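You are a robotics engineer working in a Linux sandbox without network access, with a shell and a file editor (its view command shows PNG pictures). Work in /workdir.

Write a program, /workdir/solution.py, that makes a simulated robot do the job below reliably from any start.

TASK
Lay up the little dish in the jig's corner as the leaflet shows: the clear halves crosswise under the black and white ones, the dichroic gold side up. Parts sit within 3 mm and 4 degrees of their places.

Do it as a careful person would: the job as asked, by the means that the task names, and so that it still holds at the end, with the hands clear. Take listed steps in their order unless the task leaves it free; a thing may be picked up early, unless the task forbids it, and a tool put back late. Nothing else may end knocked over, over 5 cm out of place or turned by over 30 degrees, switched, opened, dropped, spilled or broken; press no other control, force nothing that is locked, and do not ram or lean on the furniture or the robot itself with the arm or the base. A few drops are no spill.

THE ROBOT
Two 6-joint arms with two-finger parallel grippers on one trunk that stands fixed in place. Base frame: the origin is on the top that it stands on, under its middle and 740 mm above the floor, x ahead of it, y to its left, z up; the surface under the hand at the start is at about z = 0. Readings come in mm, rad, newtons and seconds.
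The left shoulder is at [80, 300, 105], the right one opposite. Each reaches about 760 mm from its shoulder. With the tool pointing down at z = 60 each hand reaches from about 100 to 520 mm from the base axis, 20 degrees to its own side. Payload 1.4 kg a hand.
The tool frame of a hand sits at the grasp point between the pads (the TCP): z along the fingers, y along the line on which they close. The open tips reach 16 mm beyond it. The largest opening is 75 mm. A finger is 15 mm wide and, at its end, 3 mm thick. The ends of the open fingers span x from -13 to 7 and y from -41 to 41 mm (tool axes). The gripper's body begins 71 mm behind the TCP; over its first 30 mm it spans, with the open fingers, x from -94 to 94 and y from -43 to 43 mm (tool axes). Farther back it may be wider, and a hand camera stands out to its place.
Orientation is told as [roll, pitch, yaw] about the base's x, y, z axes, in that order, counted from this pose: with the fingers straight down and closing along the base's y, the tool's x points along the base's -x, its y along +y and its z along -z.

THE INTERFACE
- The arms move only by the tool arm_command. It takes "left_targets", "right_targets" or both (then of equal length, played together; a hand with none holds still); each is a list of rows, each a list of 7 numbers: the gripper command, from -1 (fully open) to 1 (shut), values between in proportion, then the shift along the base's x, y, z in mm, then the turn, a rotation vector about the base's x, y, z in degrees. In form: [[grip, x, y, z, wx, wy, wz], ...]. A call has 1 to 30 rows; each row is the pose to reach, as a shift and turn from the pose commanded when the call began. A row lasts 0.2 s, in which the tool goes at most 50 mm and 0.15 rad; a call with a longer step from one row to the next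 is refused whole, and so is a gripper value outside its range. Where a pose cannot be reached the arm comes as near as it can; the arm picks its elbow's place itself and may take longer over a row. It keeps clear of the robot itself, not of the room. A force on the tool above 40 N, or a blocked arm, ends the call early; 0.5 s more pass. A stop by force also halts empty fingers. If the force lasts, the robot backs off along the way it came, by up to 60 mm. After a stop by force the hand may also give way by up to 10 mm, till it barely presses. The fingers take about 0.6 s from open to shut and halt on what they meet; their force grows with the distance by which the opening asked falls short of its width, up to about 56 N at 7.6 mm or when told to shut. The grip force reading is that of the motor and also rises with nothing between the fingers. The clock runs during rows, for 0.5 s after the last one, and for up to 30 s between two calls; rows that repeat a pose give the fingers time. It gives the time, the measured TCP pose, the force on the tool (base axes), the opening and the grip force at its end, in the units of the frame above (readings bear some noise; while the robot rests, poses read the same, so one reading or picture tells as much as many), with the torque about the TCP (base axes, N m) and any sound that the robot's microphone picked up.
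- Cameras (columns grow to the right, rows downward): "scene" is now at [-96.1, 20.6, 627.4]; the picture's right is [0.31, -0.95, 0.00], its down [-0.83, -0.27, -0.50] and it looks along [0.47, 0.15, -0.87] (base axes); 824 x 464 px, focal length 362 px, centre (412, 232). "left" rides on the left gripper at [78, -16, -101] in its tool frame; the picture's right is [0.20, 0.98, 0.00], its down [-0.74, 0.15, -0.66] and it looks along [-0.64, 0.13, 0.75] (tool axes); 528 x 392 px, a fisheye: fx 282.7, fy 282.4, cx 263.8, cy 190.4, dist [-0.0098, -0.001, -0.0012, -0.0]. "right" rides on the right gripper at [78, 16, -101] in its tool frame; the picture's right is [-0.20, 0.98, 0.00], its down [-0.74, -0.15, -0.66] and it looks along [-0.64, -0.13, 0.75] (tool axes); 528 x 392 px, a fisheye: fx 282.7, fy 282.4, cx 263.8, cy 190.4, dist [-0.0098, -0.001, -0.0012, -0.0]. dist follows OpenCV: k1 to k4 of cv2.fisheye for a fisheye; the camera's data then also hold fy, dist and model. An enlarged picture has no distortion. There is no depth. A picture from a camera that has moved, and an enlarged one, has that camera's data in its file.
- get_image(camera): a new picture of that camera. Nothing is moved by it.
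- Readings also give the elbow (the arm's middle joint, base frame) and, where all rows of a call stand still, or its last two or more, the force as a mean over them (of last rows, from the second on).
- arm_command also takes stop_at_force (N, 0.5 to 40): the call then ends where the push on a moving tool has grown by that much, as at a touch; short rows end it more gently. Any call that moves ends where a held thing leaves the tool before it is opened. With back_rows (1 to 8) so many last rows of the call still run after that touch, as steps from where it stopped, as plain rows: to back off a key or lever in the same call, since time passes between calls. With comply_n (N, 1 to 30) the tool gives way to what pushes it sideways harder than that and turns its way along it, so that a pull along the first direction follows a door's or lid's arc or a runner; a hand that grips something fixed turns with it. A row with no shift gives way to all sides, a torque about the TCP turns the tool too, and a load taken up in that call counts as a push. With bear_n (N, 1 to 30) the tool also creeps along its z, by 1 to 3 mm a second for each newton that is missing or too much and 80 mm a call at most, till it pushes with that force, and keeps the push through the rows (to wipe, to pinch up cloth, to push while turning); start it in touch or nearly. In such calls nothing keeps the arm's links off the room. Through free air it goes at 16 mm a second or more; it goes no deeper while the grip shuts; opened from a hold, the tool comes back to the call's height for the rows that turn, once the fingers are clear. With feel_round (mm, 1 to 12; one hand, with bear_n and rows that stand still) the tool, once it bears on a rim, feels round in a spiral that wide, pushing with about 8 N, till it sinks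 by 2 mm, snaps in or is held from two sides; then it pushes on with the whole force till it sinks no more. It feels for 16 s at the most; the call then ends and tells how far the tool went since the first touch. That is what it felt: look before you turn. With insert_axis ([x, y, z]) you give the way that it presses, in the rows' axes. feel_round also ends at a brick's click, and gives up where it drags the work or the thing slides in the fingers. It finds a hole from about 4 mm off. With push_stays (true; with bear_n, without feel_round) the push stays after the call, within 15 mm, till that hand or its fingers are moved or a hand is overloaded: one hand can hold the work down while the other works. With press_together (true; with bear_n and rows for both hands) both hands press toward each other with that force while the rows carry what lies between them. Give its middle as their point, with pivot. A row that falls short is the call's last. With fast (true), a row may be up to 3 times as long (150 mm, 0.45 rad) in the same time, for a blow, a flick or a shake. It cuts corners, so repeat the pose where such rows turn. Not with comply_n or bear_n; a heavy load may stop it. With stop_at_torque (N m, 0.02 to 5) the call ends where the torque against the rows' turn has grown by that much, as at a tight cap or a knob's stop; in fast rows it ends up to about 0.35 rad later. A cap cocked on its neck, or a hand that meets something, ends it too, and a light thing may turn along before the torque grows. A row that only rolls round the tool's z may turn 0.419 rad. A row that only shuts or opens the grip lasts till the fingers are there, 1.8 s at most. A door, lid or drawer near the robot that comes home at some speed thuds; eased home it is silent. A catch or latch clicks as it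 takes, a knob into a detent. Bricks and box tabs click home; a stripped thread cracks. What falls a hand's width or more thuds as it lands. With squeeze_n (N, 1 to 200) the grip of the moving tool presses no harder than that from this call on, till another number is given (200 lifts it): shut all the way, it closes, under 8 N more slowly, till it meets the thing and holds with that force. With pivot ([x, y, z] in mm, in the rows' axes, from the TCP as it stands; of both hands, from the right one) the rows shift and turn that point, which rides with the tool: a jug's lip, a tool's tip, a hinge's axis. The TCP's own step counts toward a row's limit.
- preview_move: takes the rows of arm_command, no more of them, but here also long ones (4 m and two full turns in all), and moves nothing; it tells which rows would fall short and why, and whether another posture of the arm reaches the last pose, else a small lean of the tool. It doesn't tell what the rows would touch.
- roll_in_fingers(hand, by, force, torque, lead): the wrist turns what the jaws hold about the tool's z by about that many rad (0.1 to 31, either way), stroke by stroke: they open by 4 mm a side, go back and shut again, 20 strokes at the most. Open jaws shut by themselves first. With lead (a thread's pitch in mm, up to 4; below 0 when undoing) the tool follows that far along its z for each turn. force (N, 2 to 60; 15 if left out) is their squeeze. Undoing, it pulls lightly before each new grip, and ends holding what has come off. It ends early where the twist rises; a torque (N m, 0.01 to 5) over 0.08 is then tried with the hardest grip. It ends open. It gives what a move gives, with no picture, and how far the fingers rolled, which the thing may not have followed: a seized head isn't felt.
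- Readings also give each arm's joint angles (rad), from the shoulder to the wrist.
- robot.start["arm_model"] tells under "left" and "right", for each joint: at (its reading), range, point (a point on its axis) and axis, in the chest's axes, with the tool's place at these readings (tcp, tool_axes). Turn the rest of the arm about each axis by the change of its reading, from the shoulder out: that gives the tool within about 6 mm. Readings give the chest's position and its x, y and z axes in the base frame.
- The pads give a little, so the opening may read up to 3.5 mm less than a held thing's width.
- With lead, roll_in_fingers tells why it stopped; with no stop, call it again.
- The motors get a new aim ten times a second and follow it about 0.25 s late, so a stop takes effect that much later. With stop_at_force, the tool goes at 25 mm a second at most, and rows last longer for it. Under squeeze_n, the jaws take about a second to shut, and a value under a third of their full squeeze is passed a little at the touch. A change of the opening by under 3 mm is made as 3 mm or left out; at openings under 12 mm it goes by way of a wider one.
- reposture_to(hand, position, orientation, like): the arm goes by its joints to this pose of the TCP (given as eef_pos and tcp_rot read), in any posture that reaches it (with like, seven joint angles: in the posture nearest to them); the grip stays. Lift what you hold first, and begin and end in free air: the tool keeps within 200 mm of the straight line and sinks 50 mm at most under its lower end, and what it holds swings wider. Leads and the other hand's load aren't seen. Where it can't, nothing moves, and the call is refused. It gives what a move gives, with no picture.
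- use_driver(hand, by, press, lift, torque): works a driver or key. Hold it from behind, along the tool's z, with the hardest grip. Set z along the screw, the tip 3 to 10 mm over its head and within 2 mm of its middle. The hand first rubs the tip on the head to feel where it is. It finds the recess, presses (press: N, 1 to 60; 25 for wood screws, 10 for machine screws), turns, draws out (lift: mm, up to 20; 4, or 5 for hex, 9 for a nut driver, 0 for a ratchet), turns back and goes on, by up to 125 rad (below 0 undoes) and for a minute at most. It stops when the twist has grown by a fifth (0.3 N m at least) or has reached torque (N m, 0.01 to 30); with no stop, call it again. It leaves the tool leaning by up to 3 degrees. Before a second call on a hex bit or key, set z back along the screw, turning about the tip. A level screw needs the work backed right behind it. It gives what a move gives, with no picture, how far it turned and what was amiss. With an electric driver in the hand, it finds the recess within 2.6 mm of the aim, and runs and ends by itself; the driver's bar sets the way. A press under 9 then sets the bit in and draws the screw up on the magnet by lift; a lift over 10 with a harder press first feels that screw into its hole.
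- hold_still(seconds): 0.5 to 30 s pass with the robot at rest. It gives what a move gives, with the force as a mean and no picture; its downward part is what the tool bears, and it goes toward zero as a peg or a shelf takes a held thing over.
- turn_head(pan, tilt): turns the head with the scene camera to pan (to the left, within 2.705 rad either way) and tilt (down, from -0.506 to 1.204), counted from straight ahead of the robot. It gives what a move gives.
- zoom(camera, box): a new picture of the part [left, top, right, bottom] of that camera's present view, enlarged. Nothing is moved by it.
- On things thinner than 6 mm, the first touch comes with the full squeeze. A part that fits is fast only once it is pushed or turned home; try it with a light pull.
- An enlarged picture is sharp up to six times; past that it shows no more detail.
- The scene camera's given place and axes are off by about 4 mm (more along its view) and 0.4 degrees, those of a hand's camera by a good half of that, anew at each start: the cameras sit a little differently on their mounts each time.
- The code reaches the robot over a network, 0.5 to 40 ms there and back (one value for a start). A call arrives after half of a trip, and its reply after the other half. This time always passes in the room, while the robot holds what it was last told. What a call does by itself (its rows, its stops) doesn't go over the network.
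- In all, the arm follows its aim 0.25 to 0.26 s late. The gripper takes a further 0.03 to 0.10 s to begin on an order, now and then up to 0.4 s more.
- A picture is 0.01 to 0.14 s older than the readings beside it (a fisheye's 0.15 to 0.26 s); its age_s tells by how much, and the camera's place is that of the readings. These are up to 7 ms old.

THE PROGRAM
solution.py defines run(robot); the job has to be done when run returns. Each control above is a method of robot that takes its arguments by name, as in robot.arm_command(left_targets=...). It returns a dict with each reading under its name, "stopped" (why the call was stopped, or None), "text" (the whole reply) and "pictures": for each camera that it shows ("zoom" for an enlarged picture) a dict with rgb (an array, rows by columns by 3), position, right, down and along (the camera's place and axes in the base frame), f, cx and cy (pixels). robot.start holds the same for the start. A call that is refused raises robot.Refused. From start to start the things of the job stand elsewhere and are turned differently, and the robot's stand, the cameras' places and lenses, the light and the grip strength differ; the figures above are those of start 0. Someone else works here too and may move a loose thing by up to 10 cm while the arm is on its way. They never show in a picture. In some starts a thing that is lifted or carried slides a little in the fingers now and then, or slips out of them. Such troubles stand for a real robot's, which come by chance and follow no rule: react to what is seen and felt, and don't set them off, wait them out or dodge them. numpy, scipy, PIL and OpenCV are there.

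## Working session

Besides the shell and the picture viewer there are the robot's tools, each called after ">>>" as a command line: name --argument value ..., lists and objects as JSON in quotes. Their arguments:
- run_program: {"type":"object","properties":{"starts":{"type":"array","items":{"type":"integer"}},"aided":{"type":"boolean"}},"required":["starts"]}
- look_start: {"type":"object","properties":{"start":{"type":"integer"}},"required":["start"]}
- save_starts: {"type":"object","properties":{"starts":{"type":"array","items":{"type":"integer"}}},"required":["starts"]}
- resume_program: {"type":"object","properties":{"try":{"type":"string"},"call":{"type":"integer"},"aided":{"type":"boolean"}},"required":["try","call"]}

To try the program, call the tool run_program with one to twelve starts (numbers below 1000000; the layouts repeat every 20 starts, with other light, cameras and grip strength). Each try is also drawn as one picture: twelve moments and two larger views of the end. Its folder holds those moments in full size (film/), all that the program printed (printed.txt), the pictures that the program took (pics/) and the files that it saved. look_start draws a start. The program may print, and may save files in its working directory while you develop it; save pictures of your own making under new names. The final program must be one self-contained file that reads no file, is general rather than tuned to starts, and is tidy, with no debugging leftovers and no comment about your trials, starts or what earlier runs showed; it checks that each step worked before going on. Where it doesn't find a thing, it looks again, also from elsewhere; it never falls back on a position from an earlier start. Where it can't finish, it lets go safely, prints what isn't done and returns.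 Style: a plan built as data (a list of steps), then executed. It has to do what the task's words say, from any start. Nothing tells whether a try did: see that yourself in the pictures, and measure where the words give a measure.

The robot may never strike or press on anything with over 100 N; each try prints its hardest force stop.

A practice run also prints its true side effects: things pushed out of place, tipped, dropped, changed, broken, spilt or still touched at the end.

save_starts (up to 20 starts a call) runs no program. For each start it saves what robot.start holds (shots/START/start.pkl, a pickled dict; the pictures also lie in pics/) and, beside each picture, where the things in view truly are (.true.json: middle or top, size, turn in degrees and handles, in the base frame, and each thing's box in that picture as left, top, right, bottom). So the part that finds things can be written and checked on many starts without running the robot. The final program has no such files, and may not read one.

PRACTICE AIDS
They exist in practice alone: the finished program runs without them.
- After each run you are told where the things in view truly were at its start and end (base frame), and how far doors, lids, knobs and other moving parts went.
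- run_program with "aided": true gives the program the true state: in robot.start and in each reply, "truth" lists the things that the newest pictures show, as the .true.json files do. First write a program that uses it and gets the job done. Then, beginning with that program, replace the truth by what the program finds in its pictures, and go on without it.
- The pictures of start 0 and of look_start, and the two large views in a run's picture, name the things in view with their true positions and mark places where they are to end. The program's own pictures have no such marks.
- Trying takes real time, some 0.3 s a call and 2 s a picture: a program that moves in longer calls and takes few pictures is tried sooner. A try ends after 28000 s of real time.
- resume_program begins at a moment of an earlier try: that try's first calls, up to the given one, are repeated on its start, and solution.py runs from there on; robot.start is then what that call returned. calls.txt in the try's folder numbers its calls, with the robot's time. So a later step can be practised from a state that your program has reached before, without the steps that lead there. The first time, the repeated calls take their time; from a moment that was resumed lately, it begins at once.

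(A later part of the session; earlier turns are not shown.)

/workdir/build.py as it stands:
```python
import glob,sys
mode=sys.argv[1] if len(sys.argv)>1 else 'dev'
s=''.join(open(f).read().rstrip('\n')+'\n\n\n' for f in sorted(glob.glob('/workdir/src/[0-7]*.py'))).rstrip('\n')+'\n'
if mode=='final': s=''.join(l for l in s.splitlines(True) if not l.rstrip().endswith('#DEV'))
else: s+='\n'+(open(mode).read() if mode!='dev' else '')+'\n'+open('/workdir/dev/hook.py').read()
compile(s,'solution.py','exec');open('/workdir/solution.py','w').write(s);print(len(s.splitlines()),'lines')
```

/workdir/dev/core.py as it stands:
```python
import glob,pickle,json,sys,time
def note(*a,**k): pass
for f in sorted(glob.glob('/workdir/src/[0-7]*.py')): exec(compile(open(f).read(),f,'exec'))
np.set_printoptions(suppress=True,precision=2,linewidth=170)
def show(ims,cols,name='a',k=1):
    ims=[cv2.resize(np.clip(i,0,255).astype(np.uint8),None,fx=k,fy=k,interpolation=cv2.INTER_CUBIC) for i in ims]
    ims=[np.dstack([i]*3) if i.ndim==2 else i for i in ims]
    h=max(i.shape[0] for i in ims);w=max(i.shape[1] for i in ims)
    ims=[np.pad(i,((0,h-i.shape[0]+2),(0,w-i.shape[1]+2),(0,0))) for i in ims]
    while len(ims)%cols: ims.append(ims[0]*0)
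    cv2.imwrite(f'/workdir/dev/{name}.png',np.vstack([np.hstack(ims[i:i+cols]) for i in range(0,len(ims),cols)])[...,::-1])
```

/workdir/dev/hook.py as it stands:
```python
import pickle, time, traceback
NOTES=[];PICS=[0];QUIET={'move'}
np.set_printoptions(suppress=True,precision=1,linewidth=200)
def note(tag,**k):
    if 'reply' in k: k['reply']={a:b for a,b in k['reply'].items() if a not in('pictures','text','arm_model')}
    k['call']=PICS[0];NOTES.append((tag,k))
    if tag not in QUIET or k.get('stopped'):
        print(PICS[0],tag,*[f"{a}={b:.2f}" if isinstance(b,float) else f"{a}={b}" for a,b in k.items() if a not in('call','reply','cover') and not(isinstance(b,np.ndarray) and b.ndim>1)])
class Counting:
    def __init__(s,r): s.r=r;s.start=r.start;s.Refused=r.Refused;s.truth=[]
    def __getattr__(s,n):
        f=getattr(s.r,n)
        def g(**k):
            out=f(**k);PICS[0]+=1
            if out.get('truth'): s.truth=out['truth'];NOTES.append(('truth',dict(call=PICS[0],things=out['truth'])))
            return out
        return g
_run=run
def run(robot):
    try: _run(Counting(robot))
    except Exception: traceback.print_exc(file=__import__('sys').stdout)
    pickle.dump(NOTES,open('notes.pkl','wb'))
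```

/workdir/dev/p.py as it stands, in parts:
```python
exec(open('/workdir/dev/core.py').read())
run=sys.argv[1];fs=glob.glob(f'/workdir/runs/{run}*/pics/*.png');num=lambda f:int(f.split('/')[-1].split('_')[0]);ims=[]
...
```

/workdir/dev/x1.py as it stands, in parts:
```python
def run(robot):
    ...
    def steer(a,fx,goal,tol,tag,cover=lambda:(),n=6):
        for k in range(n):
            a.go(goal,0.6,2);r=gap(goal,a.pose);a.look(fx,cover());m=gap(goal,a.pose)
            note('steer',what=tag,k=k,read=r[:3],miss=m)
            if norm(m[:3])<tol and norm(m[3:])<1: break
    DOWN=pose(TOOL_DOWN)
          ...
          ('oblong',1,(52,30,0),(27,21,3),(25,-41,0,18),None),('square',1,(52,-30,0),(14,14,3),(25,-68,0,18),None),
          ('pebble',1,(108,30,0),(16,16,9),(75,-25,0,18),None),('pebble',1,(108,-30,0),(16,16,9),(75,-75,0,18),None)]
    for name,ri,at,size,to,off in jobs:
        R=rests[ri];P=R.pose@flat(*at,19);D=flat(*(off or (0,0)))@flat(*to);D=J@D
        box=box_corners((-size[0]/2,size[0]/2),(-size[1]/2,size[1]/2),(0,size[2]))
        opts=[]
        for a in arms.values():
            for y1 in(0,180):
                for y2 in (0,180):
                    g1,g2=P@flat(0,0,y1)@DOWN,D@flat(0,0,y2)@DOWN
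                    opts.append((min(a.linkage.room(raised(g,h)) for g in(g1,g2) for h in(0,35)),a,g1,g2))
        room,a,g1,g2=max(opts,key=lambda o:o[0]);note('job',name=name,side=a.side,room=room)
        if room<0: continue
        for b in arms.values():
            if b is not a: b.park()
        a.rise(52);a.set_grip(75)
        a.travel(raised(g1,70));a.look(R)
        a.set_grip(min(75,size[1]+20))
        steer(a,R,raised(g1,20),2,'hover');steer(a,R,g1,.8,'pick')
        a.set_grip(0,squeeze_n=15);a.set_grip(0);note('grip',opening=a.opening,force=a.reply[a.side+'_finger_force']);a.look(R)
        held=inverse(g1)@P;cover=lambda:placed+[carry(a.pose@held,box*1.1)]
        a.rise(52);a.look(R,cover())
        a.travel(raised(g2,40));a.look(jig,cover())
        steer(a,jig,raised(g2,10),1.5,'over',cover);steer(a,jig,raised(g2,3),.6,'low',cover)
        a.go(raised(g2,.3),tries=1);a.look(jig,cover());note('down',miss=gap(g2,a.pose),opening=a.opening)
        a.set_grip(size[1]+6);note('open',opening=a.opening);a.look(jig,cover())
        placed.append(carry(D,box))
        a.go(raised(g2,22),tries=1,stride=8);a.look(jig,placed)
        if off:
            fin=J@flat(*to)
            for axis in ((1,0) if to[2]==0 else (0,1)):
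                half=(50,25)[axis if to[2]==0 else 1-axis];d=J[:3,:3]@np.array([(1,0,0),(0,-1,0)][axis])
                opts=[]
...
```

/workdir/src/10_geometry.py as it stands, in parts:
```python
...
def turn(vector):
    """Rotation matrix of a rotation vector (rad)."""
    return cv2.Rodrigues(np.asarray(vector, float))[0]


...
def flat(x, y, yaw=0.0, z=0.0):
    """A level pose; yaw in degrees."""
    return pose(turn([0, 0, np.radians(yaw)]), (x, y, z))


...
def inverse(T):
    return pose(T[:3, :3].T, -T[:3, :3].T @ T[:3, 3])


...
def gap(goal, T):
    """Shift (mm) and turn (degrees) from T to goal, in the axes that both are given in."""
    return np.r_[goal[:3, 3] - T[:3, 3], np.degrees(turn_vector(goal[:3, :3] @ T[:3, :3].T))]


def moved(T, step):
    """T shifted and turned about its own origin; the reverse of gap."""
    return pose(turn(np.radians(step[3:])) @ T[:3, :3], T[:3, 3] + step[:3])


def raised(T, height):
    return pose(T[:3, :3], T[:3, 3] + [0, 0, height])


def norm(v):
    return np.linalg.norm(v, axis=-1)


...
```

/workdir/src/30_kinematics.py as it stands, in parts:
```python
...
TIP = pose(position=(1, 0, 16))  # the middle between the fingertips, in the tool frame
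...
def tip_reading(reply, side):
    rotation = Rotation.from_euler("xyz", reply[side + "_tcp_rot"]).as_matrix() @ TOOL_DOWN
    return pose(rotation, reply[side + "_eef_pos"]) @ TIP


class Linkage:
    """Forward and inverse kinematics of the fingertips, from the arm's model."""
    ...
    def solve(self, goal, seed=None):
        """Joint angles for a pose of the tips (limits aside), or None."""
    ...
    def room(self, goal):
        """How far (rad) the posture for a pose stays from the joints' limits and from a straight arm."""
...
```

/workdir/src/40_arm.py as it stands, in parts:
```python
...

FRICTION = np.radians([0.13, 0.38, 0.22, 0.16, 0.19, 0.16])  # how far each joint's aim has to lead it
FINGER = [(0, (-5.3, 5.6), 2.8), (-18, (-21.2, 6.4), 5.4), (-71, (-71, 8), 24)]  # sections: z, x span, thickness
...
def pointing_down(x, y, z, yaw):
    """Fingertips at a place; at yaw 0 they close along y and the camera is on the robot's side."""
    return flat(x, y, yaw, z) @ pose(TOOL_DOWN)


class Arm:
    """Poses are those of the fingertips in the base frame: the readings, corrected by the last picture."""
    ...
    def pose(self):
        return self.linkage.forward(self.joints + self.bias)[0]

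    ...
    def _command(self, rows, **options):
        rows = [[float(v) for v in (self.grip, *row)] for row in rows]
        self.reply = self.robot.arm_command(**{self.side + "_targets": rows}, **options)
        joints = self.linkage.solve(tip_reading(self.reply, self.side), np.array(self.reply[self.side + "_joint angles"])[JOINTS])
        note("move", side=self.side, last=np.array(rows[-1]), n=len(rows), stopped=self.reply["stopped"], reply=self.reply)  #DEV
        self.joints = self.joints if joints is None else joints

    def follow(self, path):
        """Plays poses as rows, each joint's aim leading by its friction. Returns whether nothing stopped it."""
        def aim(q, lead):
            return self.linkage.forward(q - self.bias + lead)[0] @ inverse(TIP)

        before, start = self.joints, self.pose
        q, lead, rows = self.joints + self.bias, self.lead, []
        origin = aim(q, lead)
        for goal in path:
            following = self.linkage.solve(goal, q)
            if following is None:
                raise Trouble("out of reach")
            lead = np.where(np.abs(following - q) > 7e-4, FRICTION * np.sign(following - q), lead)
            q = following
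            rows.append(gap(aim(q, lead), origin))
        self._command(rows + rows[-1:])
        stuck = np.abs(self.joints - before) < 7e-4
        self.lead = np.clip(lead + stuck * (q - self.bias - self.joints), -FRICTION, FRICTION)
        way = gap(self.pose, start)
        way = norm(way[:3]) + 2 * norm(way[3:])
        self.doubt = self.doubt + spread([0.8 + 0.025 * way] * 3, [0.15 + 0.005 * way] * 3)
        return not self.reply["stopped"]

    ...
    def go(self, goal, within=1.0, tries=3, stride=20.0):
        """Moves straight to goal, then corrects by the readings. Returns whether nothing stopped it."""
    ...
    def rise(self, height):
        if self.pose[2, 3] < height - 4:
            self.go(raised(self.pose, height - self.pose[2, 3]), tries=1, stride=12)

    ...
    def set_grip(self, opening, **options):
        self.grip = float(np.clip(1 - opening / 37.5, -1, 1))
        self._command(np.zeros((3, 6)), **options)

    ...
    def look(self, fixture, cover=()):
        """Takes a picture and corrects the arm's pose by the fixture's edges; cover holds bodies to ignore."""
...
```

View /workdir/dev/a.png

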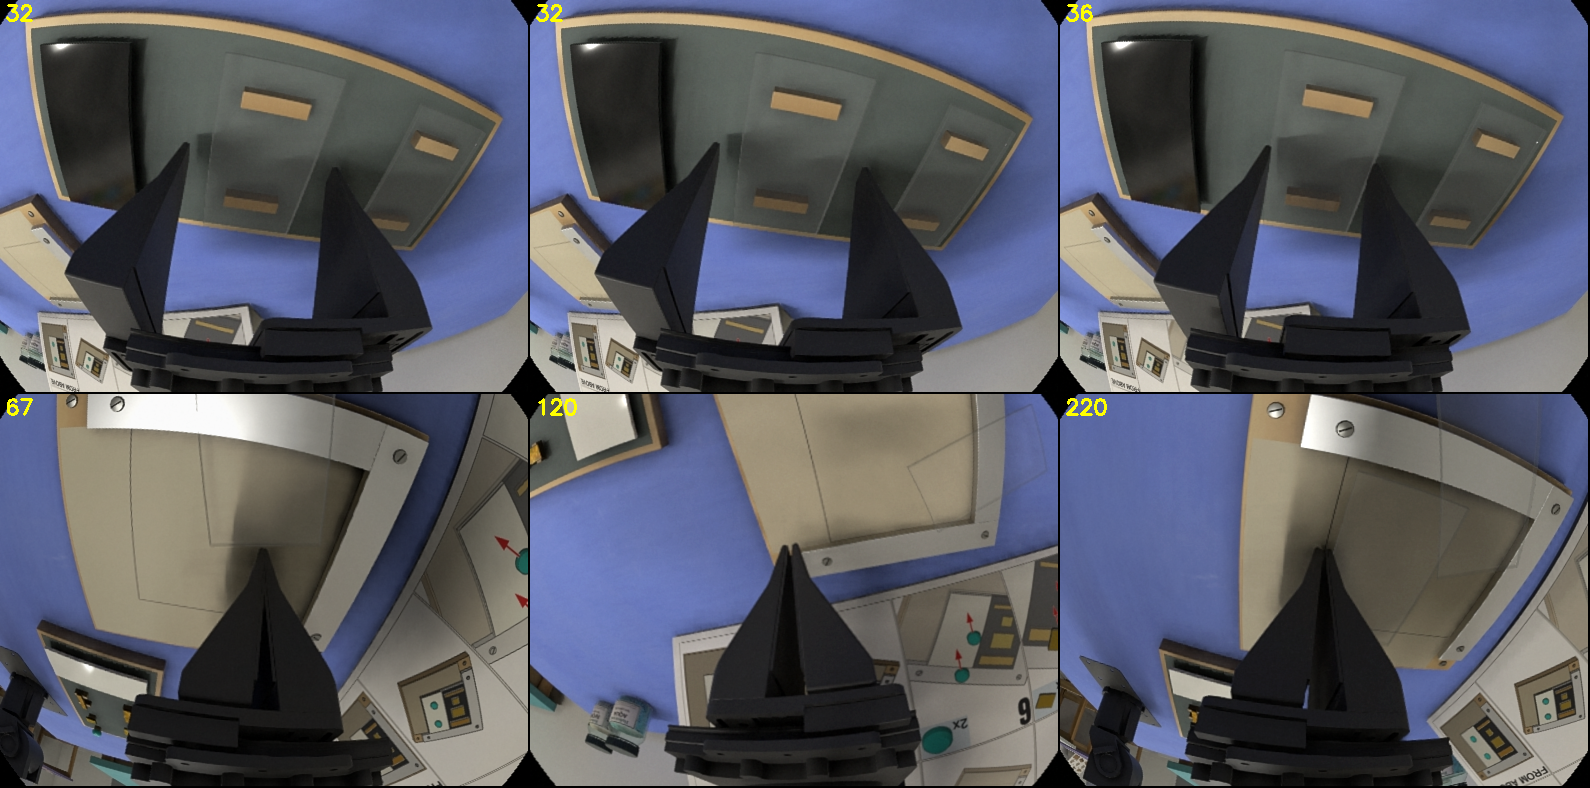

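```bash
cd /workdir && cat > dev/t12.py <<'E'
exec(open('dev/core.py').read())
N=pickle.load(open('runs/007_start15/notes.pkl','rb'));st=pickle.load(open('shots/15/start.pkl','rb'))
D=[]
for side in('left','right'):
    lk=Linkage(st,side);aim=tip_reading(st,side)@inverse(TIP);q=lk.home;qa=lk.home
    for t,k in N:
        if t!='move' or k['side']!=side: continue
        r=k['reply'];T=tip_reading(r,side)
        aim=T@inverse(TIP) if k['stopped'] else moved(aim,k['last'][1:])
        q2=lk.solve(T,q);qa2=lk.solve(aim@TIP,q2)
        D.append((k['call'],side=='left',k['n'],*np.degrees(q2-q),*np.degrees(qa2-qa),*np.degrees(qa2-q2),*np.degrees(q2)));q,qa=q2,qa2
D=np.array(D);np.save('dev/D.npy',D)
im=np.full((800,1500,3),255,np.uint8)
for j in range(6):
    ox,oy=250+500*(j%3),200+400*(j//3)
    for g in np.arange(-2,2.1,.5): cv2.line(im,(int(ox+g*120),oy-190),(int(ox+g*120),oy+190),(225,)*3)
    for g in np.arange(-.8,.81,.2): cv2.line(im,(ox-240,int(oy-g*220)),(ox+240,int(oy-g*220)),(225,)*3)
    for lf in(0,1):
        d=D[D[:,1]==lf];e=d[:,15+j];med=np.median(e)
        for x,y in zip(d[:,3+j],e-med): cv2.circle(im,(int(ox+np.clip(x,-2,2)*120),int(oy-np.clip(y,-.85,.85)*220)),2,(255,0,0) if lf else (0,0,255),-1)
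        print(j,lf,med)
    cv2.putText(im,f'j{j}',(ox-240,oy-170),0,.7,(0,0,0),2)
show([im],1)
E
python3 dev/t12.py
```

```text
0 0 0.1450078822183832
0 1 0.01925253177308713
1 0 -0.03709772115118968
1 1 0.3323708546574754
2 0 0.12715260400313144
2 1 -0.33308350074727416
3 0 0.12276639988796684
3 1 0.2391963148887291
4 0 0.04439742315706134
4 1 -0.003164311082170144
5 0 -0.11923251795623654
5 1 -0.0512014151438402
```

View /workdir/dev/a.png

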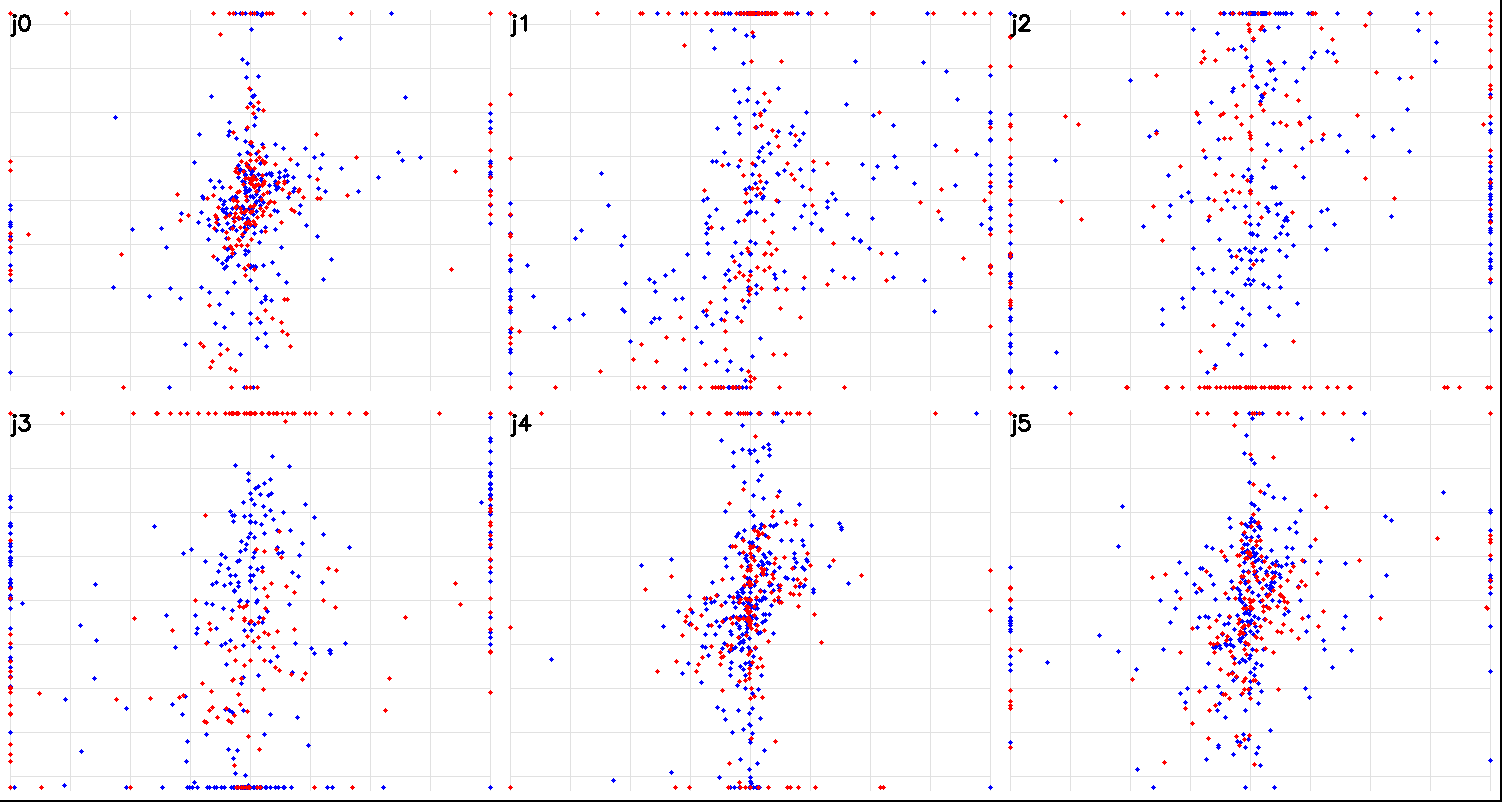

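```bash
cd /workdir && python3 - <<'E'
import numpy as np
np.set_printoptions(suppress=True,precision=2,linewidth=170,sign=' ',floatmode='fixed')
D=np.load('dev/D.npy')
for d in D:
    if 36<=d[0]<=62 or 77<=d[0]<=93 or 343<=d[0]<=359: print(int(d[0]),int(d[2]),'aim',d[9:15],'dq',d[3:9],'e',d[15:21])
E
```

```text
36 4 aim [ 1.86  4.55  0.43 -6.73 -0.61 -2.96] dq [ 1.71  4.53  0.42 -6.31 -0.53 -2.41] e [ 0.15  0.02  0.01 -0.42 -0.08 -0.54]
37 2 aim [ 0.14  0.07 -0.10 -0.03 -0.06 -0.55] dq [ 0.08 -0.02  0.01 -0.20 -0.05 -0.48] e [ 0.21  0.11 -0.10 -0.25 -0.09 -0.61]
39 2 aim [ 0.09  0.08 -0.01 -0.24 -0.11  0.55] dq [ 0.12  0.16 -0.40 -0.18 -0.11  0.02] e [ 0.18  0.03  0.29 -0.31 -0.08 -0.09]
40 2 aim [-0.03 -0.85  0.83 -0.05 -0.00  0.20] dq [ 0.03  0.01  0.53  0.08  0.06  0.06] e [ 0.13 -0.83  0.59 -0.44 -0.14  0.06]
42 2 aim [-0.29 -0.04 -0.79 -0.03 -0.11  0.17] dq [-0.12 -0.29 -0.25 -0.15  0.06  0.25] e [-0.04 -0.58  0.05 -0.32 -0.31 -0.03]
43 2 aim [ 0.04  1.01 -0.09  0.44 -0.18 -0.40] dq [ 0.00 -0.08  0.35 -0.09 -0.25 -0.23] e [-0.01  0.51 -0.39  0.21 -0.24 -0.20]
45 2 aim [-0.11  0.32  1.72 -1.79  0.50  0.39] dq [-0.14  0.19  2.02 -2.08  0.12  0.20] e [ 0.02  0.65 -0.69  0.51  0.14 -0.01]
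46 2 aim [ 0.32  0.15 -1.21  0.95 -0.00 -0.45] dq [ 0.24  0.37 -1.57  1.29  0.06 -0.17] e [ 0.10  0.43 -0.34  0.16  0.08 -0.29]
48 2 aim [-0.32 -0.96  1.21 -0.97 -0.00  0.44] dq [-0.17 -0.36  1.20 -0.96 -0.01  0.23] e [-0.05 -0.17 -0.32  0.15  0.08 -0.08]
49 2 aim [ 0.37  0.93 -0.88  0.64 -0.00 -0.44] dq [ 0.13  0.10 -0.30  0.24 -0.07 -0.27] e [ 0.19  0.67 -0.90  0.55  0.15 -0.25]
51 2 aim [-0.32  0.17 -0.34  0.15  0.01  0.45] dq [-0.11  0.22 -0.73  0.26  0.05  0.30] e [-0.01  0.62 -0.52  0.43  0.10 -0.09]
52 2 aim [ 0.32 -0.81  0.82 -0.43 -0.43 -0.48] dq [ 0.07 -0.06  0.30 -0.15 -0.33 -0.33] e [ 0.24 -0.12  0.00  0.16  0.00 -0.25]
54 2 aim [-0.34  0.02 -0.03  0.44  0.66  0.47] dq [-0.08 -0.01  0.13  0.30  0.51  0.28] e [-0.02 -0.10 -0.15  0.30  0.16 -0.06]
55 2 aim [ 0.01  0.03 -0.60 -0.49 -0.60 -0.46] dq [ 0.02  0.01 -0.58 -0.07 -0.32 -0.34] e [-0.03 -0.07 -0.18 -0.12 -0.12 -0.18]
57 2 aim [-0.08 -0.01  0.90 -0.10  0.53  0.52] dq [-0.07 -0.13  0.96 -0.45  0.11  0.31] e [-0.04  0.05 -0.24  0.24  0.30  0.04]
58 2 aim [-0.00  0.83 -0.93  0.68  0.05 -0.43] dq [ 0.05  0.51 -0.81  0.71  0.03  0.03] e [-0.09  0.38 -0.36  0.21  0.31 -0.42]
60 2 aim [-0.05 -1.17  0.94 -0.75  0.05 -0.06] dq [-0.03 -0.37  0.61 -0.65  0.33 -0.02] e [-0.12 -0.42 -0.04  0.10  0.03 -0.46]
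61 2 aim [-0.03 -0.02 -0.58  0.55 -0.67 -0.04] dq [ 0.02  0.04 -0.24  0.37 -0.23 -0.04] e [-0.16 -0.48 -0.38  0.27 -0.41 -0.46]
77 2 aim [-0.13 -0.95  2.87 -2.91 -0.54  0.39] dq [-0.19 -0.56  3.14 -2.94 -0.38  0.17] e [-0.13 -0.30 -0.25 -0.09  0.00 -0.15]
78 2 aim [ 0.32  1.12 -1.14  0.67  0.60 -0.43] dq [ 0.11  0.09 -0.29  0.12  0.20 -0.30] e [ 0.09  0.73 -1.10  0.46  0.40 -0.29]
80 2 aim [ 0.07  0.22 -0.33  0.06 -0.03  0.52] dq [ 0.11  0.17 -0.41  0.05  0.08  0.01] e [ 0.04  0.78 -1.02  0.47  0.30  0.22]
81 2 aim [-0.30  0.05  0.53  0.00 -0.49  0.19] dq [-0.15  0.52 -0.39  0.37 -0.10  0.41] e [-0.11  0.31 -0.11  0.10 -0.09  0.01]
83 2 aim [ 0.34 -1.26  0.56 -0.70 -0.02 -0.46] dq [ 0.12 -0.14 -0.02 -0.33 -0.01 -0.14] e [ 0.10 -0.82  0.46 -0.26 -0.11 -0.31]
84 2 aim [-0.30 -0.36  0.55 -0.03 -0.01  0.01] dq [-0.06 -0.78  0.72 -0.10  0.01 -0.17] e [-0.14 -0.40  0.30 -0.19 -0.13 -0.13]
86 2 aim [ 0.33  1.23 -0.84  0.51  0.03  0.38] dq [ 0.17  0.69 -0.78  0.44 -0.09  0.16] e [ 0.01  0.14  0.23 -0.12 -0.01  0.10]
87 2 aim [-0.37 -0.98  0.81 -0.57  0.50 -0.42] dq [-0.15 -0.14  0.59 -0.38  0.40 -0.05] e [-0.21 -0.70  0.45 -0.31  0.09 -0.27]
89 2 aim [ 0.31 -0.16 -0.51  0.04 -0.64  0.04] dq [ 0.02 -0.31 -0.07 -0.14 -0.65 -0.06] e [ 0.09 -0.55  0.01 -0.13  0.10 -0.17]
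90 2 aim [ 0.04  0.92  0.00  0.50  0.77  0.42] dq [ 0.14  0.19 -0.29  0.47  0.70  0.28] e [-0.02  0.18  0.30 -0.10  0.18 -0.04]
92 2 aim [-0.03  0.01  0.79 -0.69 -0.66 -0.52] dq [ 0.03 -0.05  0.69 -0.58 -0.41 -0.31] e [-0.08  0.24  0.40 -0.20 -0.07 -0.25]
93 2 aim [-0.26  0.05 -0.78  0.53  0.51  0.43] dq [-0.28  0.15 -0.44  0.23  0.41  0.40] e [-0.06  0.14  0.06  0.09  0.02 -0.23]
343 4 aim [  0.74   1.74  10.14 -11.59   0.90   0.50] dq [  0.54   1.93   9.41 -11.47   0.77   0.24] e [ 0.34 -0.15 -0.00  0.46  0.37  0.04]
344 2 aim [ 0.20 -0.02  0.15 -0.15 -0.63  0.26] dq [ 0.42  0.21  0.25 -0.07 -0.15  0.42] e [ 0.12 -0.38 -0.10  0.39 -0.11 -0.12]
346 2 aim [ 0.21 -1.71  0.77 -0.83  0.74  0.31] dq [ 0.09 -1.50  0.59 -0.44  0.44  0.18] e [ 0.23 -0.58  0.08 -0.01  0.19  0.01]
347 2 aim [ 0.11  1.29  0.20 -0.40 -0.46  0.13] dq [ 0.17  0.82  0.27 -0.46 -0.22  0.18] e [ 0.18 -0.10  0.01  0.05 -0.05 -0.04]
349 2 aim [ 0.11 -1.23 -0.50 -0.05  0.71  0.08] dq [-0.32 -0.76 -0.31  0.02  0.34 -0.06] e [ 0.62 -0.58 -0.19 -0.02  0.32  0.10]
350 2 aim [ 0.43  1.03  0.70 -0.06 -0.03  0.14] dq [ 0.76  0.55  0.50 -0.37  0.20  0.26] e [ 0.29 -0.10  0.01  0.30  0.09 -0.02]
352 3 aim [-0.06  1.15  3.45 -4.76  0.08  0.02] dq [-0.05  1.45  2.85 -4.38 -0.09 -0.05] e [ 0.27 -0.40  0.61 -0.09  0.26  0.05]
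353 2 aim [-0.01 -1.01  0.55 -0.39  0.17  0.07] dq [-0.18 -0.82  0.81 -0.45  0.16  0.04] e [ 0.44 -0.60  0.35 -0.03  0.26  0.08]
355 2 aim [-0.69  1.54 -1.23  0.66 -0.71 -0.60] dq [-0.09  1.22 -0.89  0.40 -0.10 -0.19] e [-0.15 -0.28  0.01  0.23 -0.34 -0.33]
356 2 aim [-0.33 -1.20  0.52 -0.36 -0.22 -0.08] dq [-0.57 -0.55  0.15 -0.22 -0.40 -0.29] e [ 0.09 -0.93  0.38  0.09 -0.17 -0.12]
358 2 aim [ 0.48  0.85 -0.03  0.52  0.53  0.51] dq [ 0.31  0.00  0.31  0.00  0.13  0.32] e [ 0.26 -0.09  0.04  0.61  0.24  0.07]
359 2 aim [-0.35  0.09 -0.78  0.19  0.02 -0.45] dq [-0.29  0.44 -0.47  0.28 -0.07 -0.17] e [ 0.20 -0.44 -0.27  0.52  0.33 -0.20]
```

```bash
cd /workdir && cat > dev/x2.py <<'E'
def run(robot):
    a=Arm(robot,'left');a.go(pointing_down(330,20,60,-70))
    def seq(name,moves,n):
        P=[]
        for k in range(n):
            for rows in moves:
                if rows=='hold': a.reply=robot.hold_still(seconds=1.0)
                else: a._command(np.array([list(r)+[0,0,0] for r in rows],float))
                P.append(tip_reading(a.reply,'left')[:3,3])
        P=np.array(P);P-=P[0];print(name);print(np.round(P.T,1))
    seq('zero',[[(0,0,0)]*2],8)
    seq('hold',['hold'],4)
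    seq('tiny',[[(0,0,.02)]*2,[(0,0,-.02)]*2],6)
    seq('ramp z -0.5',[[(0,0,-.5)]*2],20)
    seq('ramp x +0.5',[[(.5,0,0)]*2],20)
    seq('updown 8',[[(0,0,8),(0,0,8),(0,0,0),(0,0,0)]],12)
    seq('slow updown 8',[[(0,0,8)]+[(0,0,8-k*.5) for k in range(17)]],12)
    seq('step then zero',[[(0,0,-8)]*1,[(0,0,0)]*2,[(0,0,0)]*2,[(0,0,0)]*2,[(0,0,8)]*1,[(0,0,0)]*2,[(0,0,0)]*2,[(0,0,0)]*2],2)
    seq('step long hold',[[(0,0,-8)]*10,[(0,0,8)]*10],6)
    seq('dither',[[(0,0,-3),(0,0,2.5),(0,0,-2),(0,0,1.5),(0,0,-1),(0,0,.5),(0,0,0),(0,0,0)]],12)
E
python3 build.py dev/x2.py
```

```text
704 lines
```

>>> run_program --starts '[15]'

```text
start 15: the program ran to its end; ended at 199 s after 130 calls; force stops 0; side effects: none; picture: runs/008_start15/film.png
truly, at the start (base frame, mm): clear glass half middle [299.0, 339.0, 21.0], turned -117.0 degrees; clear glass half middle [258.0, 259.0, 21.0], turned -117.0 degrees; black glass half middle [218.0, 179.0, 21.0], turned -117.0 degrees; white glass half middle [234.0, -157.0, 21.0], turned -99.0 degrees; broad dichroic bar middle [250.0, -243.0, 21.0], turned -99.0 degrees; slim dichroic bar middle [191.0, -234.0, 21.0], turned -99.0 degrees; dichroic oblong middle [239.0, -312.0, 21.0], turned -99.0 degrees; little dichroic square middle [180.0, -303.0, 21.0], turned -99.0 degrees; turquoise frit pebble middle [231.0, -368.0, 23.0], turned -99.0 degrees; ribbed sheet rest middle [258.0, 259.0, 10.0], turned -117.0 degrees; ribbed offcut rest middle [218.0, -256.0, 10.0], turned -99.0 degrees; sealed aqua frit jar middle [630.0, -420.0, 48.0], turned -102.0 degrees; lay-up leaflet middle [545.0, -4.0, 133.0], turned -85.0 degrees; sealed ivory frit jar middle [660.0, -520.0, 48.0], turned -82.0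 degrees
truly, at the end (base frame, mm): clear glass half middle [299.0, 339.0, 21.0], turned -117.0 degrees; clear glass half middle [258.0, 259.0, 21.0], turned -117.0 degrees; black glass half middle [218.0, 179.0, 21.0], turned -117.0 degrees; white glass half middle [234.0, -157.0, 21.0], turned -99.0 degrees; broad dichroic bar middle [250.0, -243.0, 21.0], turned -99.0 degrees; slim dichroic bar middle [191.0, -234.0, 21.0], turned -99.0 degrees; dichroic oblong middle [239.0, -312.0, 21.0], turned -99.0 degrees; little dichroic square middle [180.0, -303.0, 21.0], turned -99.0 degrees; turquoise frit pebble middle [231.0, -368.0, 23.0], turned -99.0 degrees; lay-up leaflet middle [545.0, -4.0, 133.0], turned -85.0 degrees; ribbed offcut rest middle [218.0, -256.0, 10.0], turned -99.0 degrees; ribbed sheet rest middle [258.0, 259.0, 10.0], turned -117.0 degrees; sealed aqua frit jar middle [630.0, -420.0, 48.0], turned -102.0 degrees; sealed ivory frit jar middle [660.0, -520.0, 48.0], turned -82.0 degrees
zero
[[ 0.   0.   0.   0.   0.   0.   0.   0. ]
 [ 0.   0.   0.   0.   0.   0.  -0.1 -0.1]
 [ 0.   0.   0.   0.   0.   0.   0.   0. ]]
hold
[[ 0.   0.   0.   0. ]
 [ 0.   0.   0.  -0.1]
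 [ 0.   0.   0.   0. ]]
tiny
[[ 0.  -0.1 -0.1 -0.1 -0.1 -0.1 -0.1 -0.1 -0.1 -0.1 -0.1 -0.1]
 [ 0.  -0.1 -0.1 -0.1 -0.1 -0.1 -0.1 -0.1 -0.1 -0.1 -0.1 -0.1]
 [ 0.   0.   0.   0.  -0.1 -0.1 -0.1 -0.1 -0.1 -0.1 -0.1 -0.1]]
ramp z -0.5
[[ 0.   0.  -0.4 -0.4 -0.6 -0.6 -0.5 -0.5 -0.7 -0.4 -0.5 -0.2 -0.5 -1.  -0.7 -0.6 -0.6 -0.6 -0.2  0.1]
 [ 0.   0.   0.7  0.6  1.6  1.6  1.3  1.4  0.7  1.1  1.2  0.7  0.7  0.7  1.5  1.3  1.3  1.4  0.6  0.2]
 [ 0.   0.  -1.1 -1.1 -2.2 -2.2 -2.3 -2.3 -2.4 -3.9 -3.9 -4.4 -4.4 -5.1 -6.8 -6.9 -6.9 -6.9 -7.5 -7.7]]
ramp x +0.5
[[ 0.  -0.3 -0.   0.2  0.2  0.3  1.9  2.3  3.1  3.   3.7  4.4  4.5  5.2  6.   6.4  6.7  7.5  8.   8. ]
 [ 0.   0.5  0.8  0.7  0.7  0.7 -0.1  0.1  0.1 -0.2 -1.  -1.3 -1.3 -0.4 -0.3 -0.5 -1.  -0.5 -0.6 -0.5]
 [ 0.  -0.6 -1.3 -1.1 -1.1 -1.1 -1.1 -1.1 -1.7 -1.9 -1.9 -1.8 -1.8 -1.9 -1.3 -1.5 -1.7 -1.5 -1.6 -1.6]]
updown 8
[[ 0.  -0.2  0.   1.   0.2 -0.1  1.3  0.6  0.3  1.4  1.5  1.1]
 [ 0.  -0.2 -0.4 -1.3 -0.4 -0.5 -0.8 -0.7 -0.5 -1.  -1.6 -1.1]
 [ 0.   0.2  0.5  1.4  0.  -0.8  0.2 -1.3 -0.8  1.8  2.   0.6]]
slow updown 8
[[ 0.   0.4  1.   0.6  0.4  0.4  0.3  1.6  1.   0.6  1.   0.1]
 [ 0.   0.1 -1.  -0.3  0.1  0.1 -0.1 -0.8  0.9  0.2 -0.   0.7]
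 [ 0.  -0.4  1.2  0.4 -0.1 -0.1 -0.3  1.8 -1.1 -0.5  0.5 -1.3]]
step then zero
[[ 0.  -0.2 -0.2 -0.2 -0.1  0.   0.   0.1  0.7  0.2  0.2  0.2 -0.4 -0.3 -0.3 -0.3]
 [ 0.   0.   0.   0.   0.1  0.   0.   0.  -0.2 -0.1 -0.1 -0.1 -0.2 -0.3 -0.3 -0.3]
 [ 0.   0.1  0.1  0.1  4.9  4.9  4.9  4.9 -0.6 -0.5 -0.5 -0.6  4.5  4.6  4.6  4.7]]
step long hold
[[ 0.   0.2  0.   0.7  0.3  0.2  0.3  0.7 -0.2  0.4  0.9  0.2]
 [ 0.  -0.1  0.2 -0.3 -0.6 -0.9  0.1 -0.7  0.5 -0.2 -1.  -0.3]
 [ 0.   6.4  0.1  7.1  2.3  7.8  1.4  7.8 -0.3  6.6  1.2  5.8]]
dither
[[ 0.   0.4 -0.3 -0.2 -0.6 -0.9 -0.4 -1.  -0.4  0.4 -0.2  0.3]
 [ 0.   0.4  0.9  0.6  0.5  0.8  1.2  1.4  1.3  1.7  0.9  0.3]
 [ 0.   1.3 -1.   0.2 -0.7 -0.3 -0.6 -1.5 -0.7  0.1  0.5  0.8]]
```

```bash
cd /workdir && cat runs/008_start15/printed.txt
```

```text
zero
[[ 0.   0.   0.   0.   0.   0.   0.   0. ]
 [ 0.   0.   0.   0.   0.   0.  -0.1 -0.1]
 [ 0.   0.   0.   0.   0.   0.   0.   0. ]]
hold
[[ 0.   0.   0.   0. ]
 [ 0.   0.   0.  -0.1]
 [ 0.   0.   0.   0. ]]
tiny
[[ 0.  -0.1 -0.1 -0.1 -0.1 -0.1 -0.1 -0.1 -0.1 -0.1 -0.1 -0.1]
 [ 0.  -0.1 -0.1 -0.1 -0.1 -0.1 -0.1 -0.1 -0.1 -0.1 -0.1 -0.1]
 [ 0.   0.   0.   0.  -0.1 -0.1 -0.1 -0.1 -0.1 -0.1 -0.1 -0.1]]
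ramp z -0.5
[[ 0.   0.  -0.4 -0.4 -0.6 -0.6 -0.5 -0.5 -0.7 -0.4 -0.5 -0.2 -0.5 -1.  -0.7 -0.6 -0.6 -0.6 -0.2  0.1]
 [ 0.   0.   0.7  0.6  1.6  1.6  1.3  1.4  0.7  1.1  1.2  0.7  0.7  0.7  1.5  1.3  1.3  1.4  0.6  0.2]
 [ 0.   0.  -1.1 -1.1 -2.2 -2.2 -2.3 -2.3 -2.4 -3.9 -3.9 -4.4 -4.4 -5.1 -6.8 -6.9 -6.9 -6.9 -7.5 -7.7]]
ramp x +0.5
[[ 0.  -0.3 -0.   0.2  0.2  0.3  1.9  2.3  3.1  3.   3.7  4.4  4.5  5.2  6.   6.4  6.7  7.5  8.   8. ]
 [ 0.   0.5  0.8  0.7  0.7  0.7 -0.1  0.1  0.1 -0.2 -1.  -1.3 -1.3 -0.4 -0.3 -0.5 -1.  -0.5 -0.6 -0.5]
 [ 0.  -0.6 -1.3 -1.1 -1.1 -1.1 -1.1 -1.1 -1.7 -1.9 -1.9 -1.8 -1.8 -1.9 -1.3 -1.5 -1.7 -1.5 -1.6 -1.6]]
updown 8
[[ 0.  -0.2  0.   1.   0.2 -0.1  1.3  0.6  0.3  1.4  1.5  1.1]
 [ 0.  -0.2 -0.4 -1.3 -0.4 -0.5 -0.8 -0.7 -0.5 -1.  -1.6 -1.1]
 [ 0.   0.2  0.5  1.4  0.  -0.8  0.2 -1.3 -0.8  1.8  2.   0.6]]
slow updown 8
[[ 0.   0.4  1.   0.6  0.4  0.4  0.3  1.6  1.   0.6  1.   0.1]
 [ 0.   0.1 -1.  -0.3  0.1  0.1 -0.1 -0.8  0.9  0.2 -0.   0.7]
 [ 0.  -0.4  1.2  0.4 -0.1 -0.1 -0.3  1.8 -1.1 -0.5  0.5 -1.3]]
step then zero
[[ 0.  -0.2 -0.2 -0.2 -0.1  0.   0.   0.1  0.7  0.2  0.2  0.2 -0.4 -0.3 -0.3 -0.3]
 [ 0.   0.   0.   0.   0.1  0.   0.   0.  -0.2 -0.1 -0.1 -0.1 -0.2 -0.3 -0.3 -0.3]
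 [ 0.   0.1  0.1  0.1  4.9  4.9  4.9  4.9 -0.6 -0.5 -0.5 -0.6  4.5  4.6  4.6  4.7]]
step long hold
[[ 0.   0.2  0.   0.7  0.3  0.2  0.3  0.7 -0.2  0.4  0.9  0.2]
 [ 0.  -0.1  0.2 -0.3 -0.6 -0.9  0.1 -0.7  0.5 -0.2 -1.  -0.3]
 [ 0.   6.4  0.1  7.1  2.3  7.8  1.4  7.8 -0.3  6.6  1.2  5.8]]
dither
[[ 0.   0.4 -0.3 -0.2 -0.6 -0.9 -0.4 -1.  -0.4  0.4 -0.2  0.3]
 [ 0.   0.4  0.9  0.6  0.5  0.8  1.2  1.4  1.3  1.7  0.9  0.3]
 [ 0.   1.3 -1.   0.2 -0.7 -0.3 -0.6 -1.5 -0.7  0.1  0.5  0.8]]
```

```bash
cd /workdir && cat > dev/x2.py <<'E'
def run(robot):
    global FRICTION
    a=Arm(robot,'left');a.go(pointing_down(330,20,60,-70))
    def seq(name,moves,n):
        P=[]
        for k in range(n):
            for rows in moves:
                a._command(np.array([list(r)+[0,0,0] for r in rows],float))
                P.append(tip_reading(a.reply,'left')[:3,3])
        P=np.array(P);P-=P[0];print(name);print(np.round(P.T,1))
    for s in(.02,.05,.1,.25):
        n=int(min(30,1/s));seq(f'z {s} x{n}',[[(0,0,-s*(k+1)) for k in range(n)]],12)
    a.go(pointing_down(330,20,60,-70))
    seq('x .05',[[(.05*(k+1),0,0) for k in range(20)]],12)
    seq('z .1 single',[[(0,0,-.1)]],20)
    rng=np.random.default_rng(0);F0=FRICTION.copy()
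    for lead,gain in((1,1),(.6,1),(.6,.6),(.3,1),(0,1)):
        FRICTION=F0*lead+1e-9;E=[]
        for trial in range(8):
            goal=pointing_down(*(np.array([330,20,60])+rng.uniform(-6,6,3)),-70+rng.uniform(-2,2));a.go(goal,tries=1);e=[gap(goal,a.pose)]
            for k in range(6):
                a.follow([moved(a.pose,gain*gap(goal,a.pose))]);e.append(gap(goal,a.pose))
            E.append(e)
        E=np.array(E);print(lead,gain,'xy',[round(float(x),2) for x in np.sqrt((E[...,:2]**2).sum(-1).mean(0))],'z',[round(float(x),2) for x in np.sqrt((E[...,2]**2).mean(0))],'rot',round(float(np.sqrt((E[:,2:,3:]**2).sum(-1).mean())),2))
E
python3 build.py dev/x2.py
```

```text
708 lines
```

>>> run_program --starts '[15]'

```text
start 15: the program ran to its end; ended at 510 s after 364 calls; force stops 0; side effects: none; picture: runs/009_start15/film.png
truly, at the start (base frame, mm): clear glass half middle [299.0, 339.0, 21.0], turned -117.0 degrees; clear glass half middle [258.0, 259.0, 21.0], turned -117.0 degrees; black glass half middle [218.0, 179.0, 21.0], turned -117.0 degrees; white glass half middle [234.0, -157.0, 21.0], turned -99.0 degrees; broad dichroic bar middle [250.0, -243.0, 21.0], turned -99.0 degrees; slim dichroic bar middle [191.0, -234.0, 21.0], turned -99.0 degrees; dichroic oblong middle [239.0, -312.0, 21.0], turned -99.0 degrees; little dichroic square middle [180.0, -303.0, 21.0], turned -99.0 degrees; turquoise frit pebble middle [231.0, -368.0, 23.0], turned -99.0 degrees; ribbed sheet rest middle [258.0, 259.0, 10.0], turned -117.0 degrees; ribbed offcut rest middle [218.0, -256.0, 10.0], turned -99.0 degrees; sealed aqua frit jar middle [630.0, -420.0, 48.0], turned -102.0 degrees; lay-up leaflet middle [545.0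, -4.0, 133.0], turned -85.0 degrees; sealed ivory frit jar middle [660.0, -520.0, 48.0], turned -82.0 degrees
truly, at the end (base frame, mm): clear glass half middle [299.0, 339.0, 21.0], turned -117.0 degrees; clear glass half middle [258.0, 259.0, 21.0], turned -117.0 degrees; black glass half middle [218.0, 179.0, 21.0], turned -117.0 degrees; white glass half middle [234.0, -157.0, 21.0], turned -99.0 degrees; broad dichroic bar middle [250.0, -243.0, 21.0], turned -99.0 degrees; slim dichroic bar middle [191.0, -234.0, 21.0], turned -99.0 degrees; dichroic oblong middle [239.0, -312.0, 21.0], turned -99.0 degrees; little dichroic square middle [180.0, -303.0, 21.0], turned -99.0 degrees; turquoise frit pebble middle [231.0, -368.0, 23.0], turned -99.0 degrees; lay-up leaflet middle [545.0, -4.0, 133.0], turned -85.0 degrees; ribbed offcut rest middle [218.0, -256.0, 10.0], turned -99.0 degrees; ribbed sheet rest middle [258.0, 259.0, 10.0], turned -117.0 degrees; sealed aqua frit jar middle [630.0, -420.0, 48.0], turned -102.0 degrees; sealed ivory frit jar middle [660.0, -520.0, 48.0], turned -82.0 degrees
z 0.02 x30
[[ 0.  -0.7 -0.5 -0.4 -0.9 -0.8 -0.8 -1.5 -1.  -1.2 -0.9 -0.7]
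 [ 0.   0.8  1.1  0.9  1.   1.5  1.5  1.9  1.8  1.7  0.8  1. ]
 [ 0.  -1.  -0.9 -0.9 -1.3 -2.4 -2.3 -4.3 -4.5 -4.4 -4.4 -4.5]]
z 0.05 x20
[[ 0.   0.2  0.5  0.4  0.2 -0.3  0.2  0.2  0.5  0.7  0.2  0.4]
 [ 0.  -0.4 -0.3 -0.6  0.1  0.4 -0.3 -0.3 -0.3 -0.8 -1.1 -0.9]
 [ 0.  -0.1 -0.7 -2.7 -3.8 -5.4 -5.6 -5.6 -6.8 -7.  -8.  -9.4]]
z 0.1 x10
[[ 0.   0.3 -0.5 -0.2  0.3  0.2 -0.3 -0.1  0.2 -0.2  0.1 -0.2]
 [ 0.  -0.3  0.2 -0.3 -0.6 -0.1 -0.5 -0.4 -0.6  0.4  0.5 -0.2]
 [ 0.  -0.2 -2.7 -2.4 -3.2 -4.4 -5.7 -5.9 -6.4 -8.7 -8.9 -9.9]]
z 0.25 x4
[[  0.    0.3  -0.5  -0.4   0.   -0.1   0.1  -0.5  -0.1   0.3  -0.3   0.4]
 [  0.   -0.3   0.1   0.2  -0.4  -0.2  -0.4   0.2  -0.   -0.5   0.5  -0.3]
 [  0.   -1.   -2.4  -2.5  -3.3  -4.8  -5.1  -7.   -7.4  -8.2 -10.4 -10.7]]
x .05
[[ 0.   0.6  2.4  3.   3.2  4.5  5.6  7.   8.1  9.1  9.6 10.8]
 [ 0.   1.   0.2  0.5  1.5  0.7  0.5  0.4  0.6  0.7  0.3  0.7]
 [ 0.  -0.1  2.1  2.2  2.6  2.7  3.1  2.7  2.7  2.6  2.5  2.5]]
z .1 single
[[ 0.   0.   0.   0.1  0.1  0.1 -0.3 -0.3 -0.3 -0.1 -0.1  0.2  0.2  0.2  0.2 -0.1 -0.2 -0.2 -0.2 -0.2]
 [ 0.   0.   0.   0.   0.   0.   0.3  0.2  0.2  0.1  0.   0.2  0.2  0.2  0.2  0.5  0.4  0.4  0.4  0.4]
 [ 0.   0.   0.   0.   0.   0.  -0.7 -0.6 -0.6 -0.7 -0.6 -0.6 -0.6 -0.6 -0.6 -1.8 -1.8 -1.8 -1.8 -1.8]]
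1 1 xy [1.38, 1.46, 0.85, 1.07, 1.0, 1.46, 1.29] z [2.09, 0.75, 0.65, 0.69, 1.39, 1.43, 1.7] rot 0.36
0.6 1 xy [1.0, 0.94, 1.39, 1.18, 1.22, 1.48, 0.97] z [1.19, 1.23, 1.52, 1.05, 1.17, 1.56, 1.19] rot 0.36
0.6 0.6 xy [1.24, 0.9, 1.14, 0.93, 0.54, 0.78, 0.79] z [2.4, 0.99, 0.7, 1.04, 0.66, 0.69, 0.67] rot 0.24
0.3 1 xy [1.41, 0.88, 0.56, 0.55, 0.45, 0.73, 0.74] z [2.03, 1.02, 1.4, 0.6, 0.46, 0.37, 0.91] rot 0.24
0 1 xy [1.38, 1.15, 1.36, 1.22, 1.19, 1.35, 0.88] z [1.21, 1.62, 1.43, 1.08, 0.94, 1.34, 0.51] rot 0.33
```

```bash
cd /workdir && python3 - <<'E'
p='src/40_arm.py';s=open(p).read()
s=s.replace("FRICTION = np.radians([0.13, 0.38, 0.22, 0.16, 0.19, 0.16])  # how far each joint's aim has to lead it","FRICTION = np.radians([0.05, 0.14, 0.08, 0.06, 0.07, 0.06])  # how far each joint's aim is made to lead it")
s=s.replace('''        stuck = np.abs(self.joints - before) < 7e-4
        self.lead = np.clip(lead + stuck * (q - self.bias - self.joints), -FRICTION, FRICTION)
        way = gap(self.pose, start)
''','''        self.lead, way = lead, gap(self.pose, start)
''').replace("before, start = self.joints, self.pose\n        q, lead, rows = self.joints + self.bias, self.lead, []","start, q, lead, rows = self.pose, self.joints + self.bias, self.lead, []")
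open(p,'w').write(s)
p='dev/x1.py';s=open(p).read()
s=s.replace("a.go(goal,0.6,2);","a.go(goal,1.5,2);").replace("n=6","n=4").replace("if norm(m[:3])<tol and norm(m[3:])<1: break","if norm(m[:2])<tol and abs(m[2])<tol*1.2 and norm(m[3:])<1: break")
s=s.replace("""                for y2 in (0,180):
                    g1,g2=P@flat(0,0,y1)@DOWN,D@flat(0,0,y2)@DOWN
                    opts.append((min(a.linkage.room(raised(g,h)) for g in(g1,g2) for h in(0,35)),a,g1,g2))""","""                for y2 in (0,180):
                  for lean in (0,8,16):
                    Ln=pose(turn([0,np.radians(-lean),0]),(0,0,5*np.sin(np.radians(lean))))
                    g1,g2=P@flat(0,0,y1)@Ln@DOWN,D@flat(0,0,y2)@Ln@DOWN
                    rm=min(a.linkage.room(raised(g,h)) for g in(g1,g2) for h in(0,35))
                    opts.append((min(rm,.05)-lean*.001,a,g1,g2))""")
s=s.replace("if room<0: continue","if room<-.01: continue")
s=s.replace("steer(a,jig,raised(g2,3),.6","steer(a,jig,raised(g2,3),.8").replace("a.go(raised(g2,.3),tries=1)","a.go(raised(g2,-.5),tries=1)")
s=s.replace("a.go(raised(g2,-.5),tries=1);","if a.opening<3: note('LOST');a.rise(60);a.set_grip(75);a.look(jig);continue\n        a.go(raised(g2,-.5),tries=1);")
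open(p,'w').write(s)
p='dev/hook.py';s=open(p).read()
s=s.replace("QUIET={'move'}","QUIET={'move','look','steer','truth'};SHOTS=[0]").replace("out=f(**k);PICS[0]+=1","out=f(**k);PICS[0]+=1;SHOTS[0]+=n in('get_image','zoom')").replace("k['call']=PICS[0];","k['call']=PICS[0];k['shot']=SHOTS[0];").replace("not in('call',","not in('shot','call',").replace("dict(call=PICS[0],","dict(call=PICS[0],shot=SHOTS[0],")
open(p,'w').write(s)
E
python3 build.py dev/x1.py
```

```text
753 lines
```

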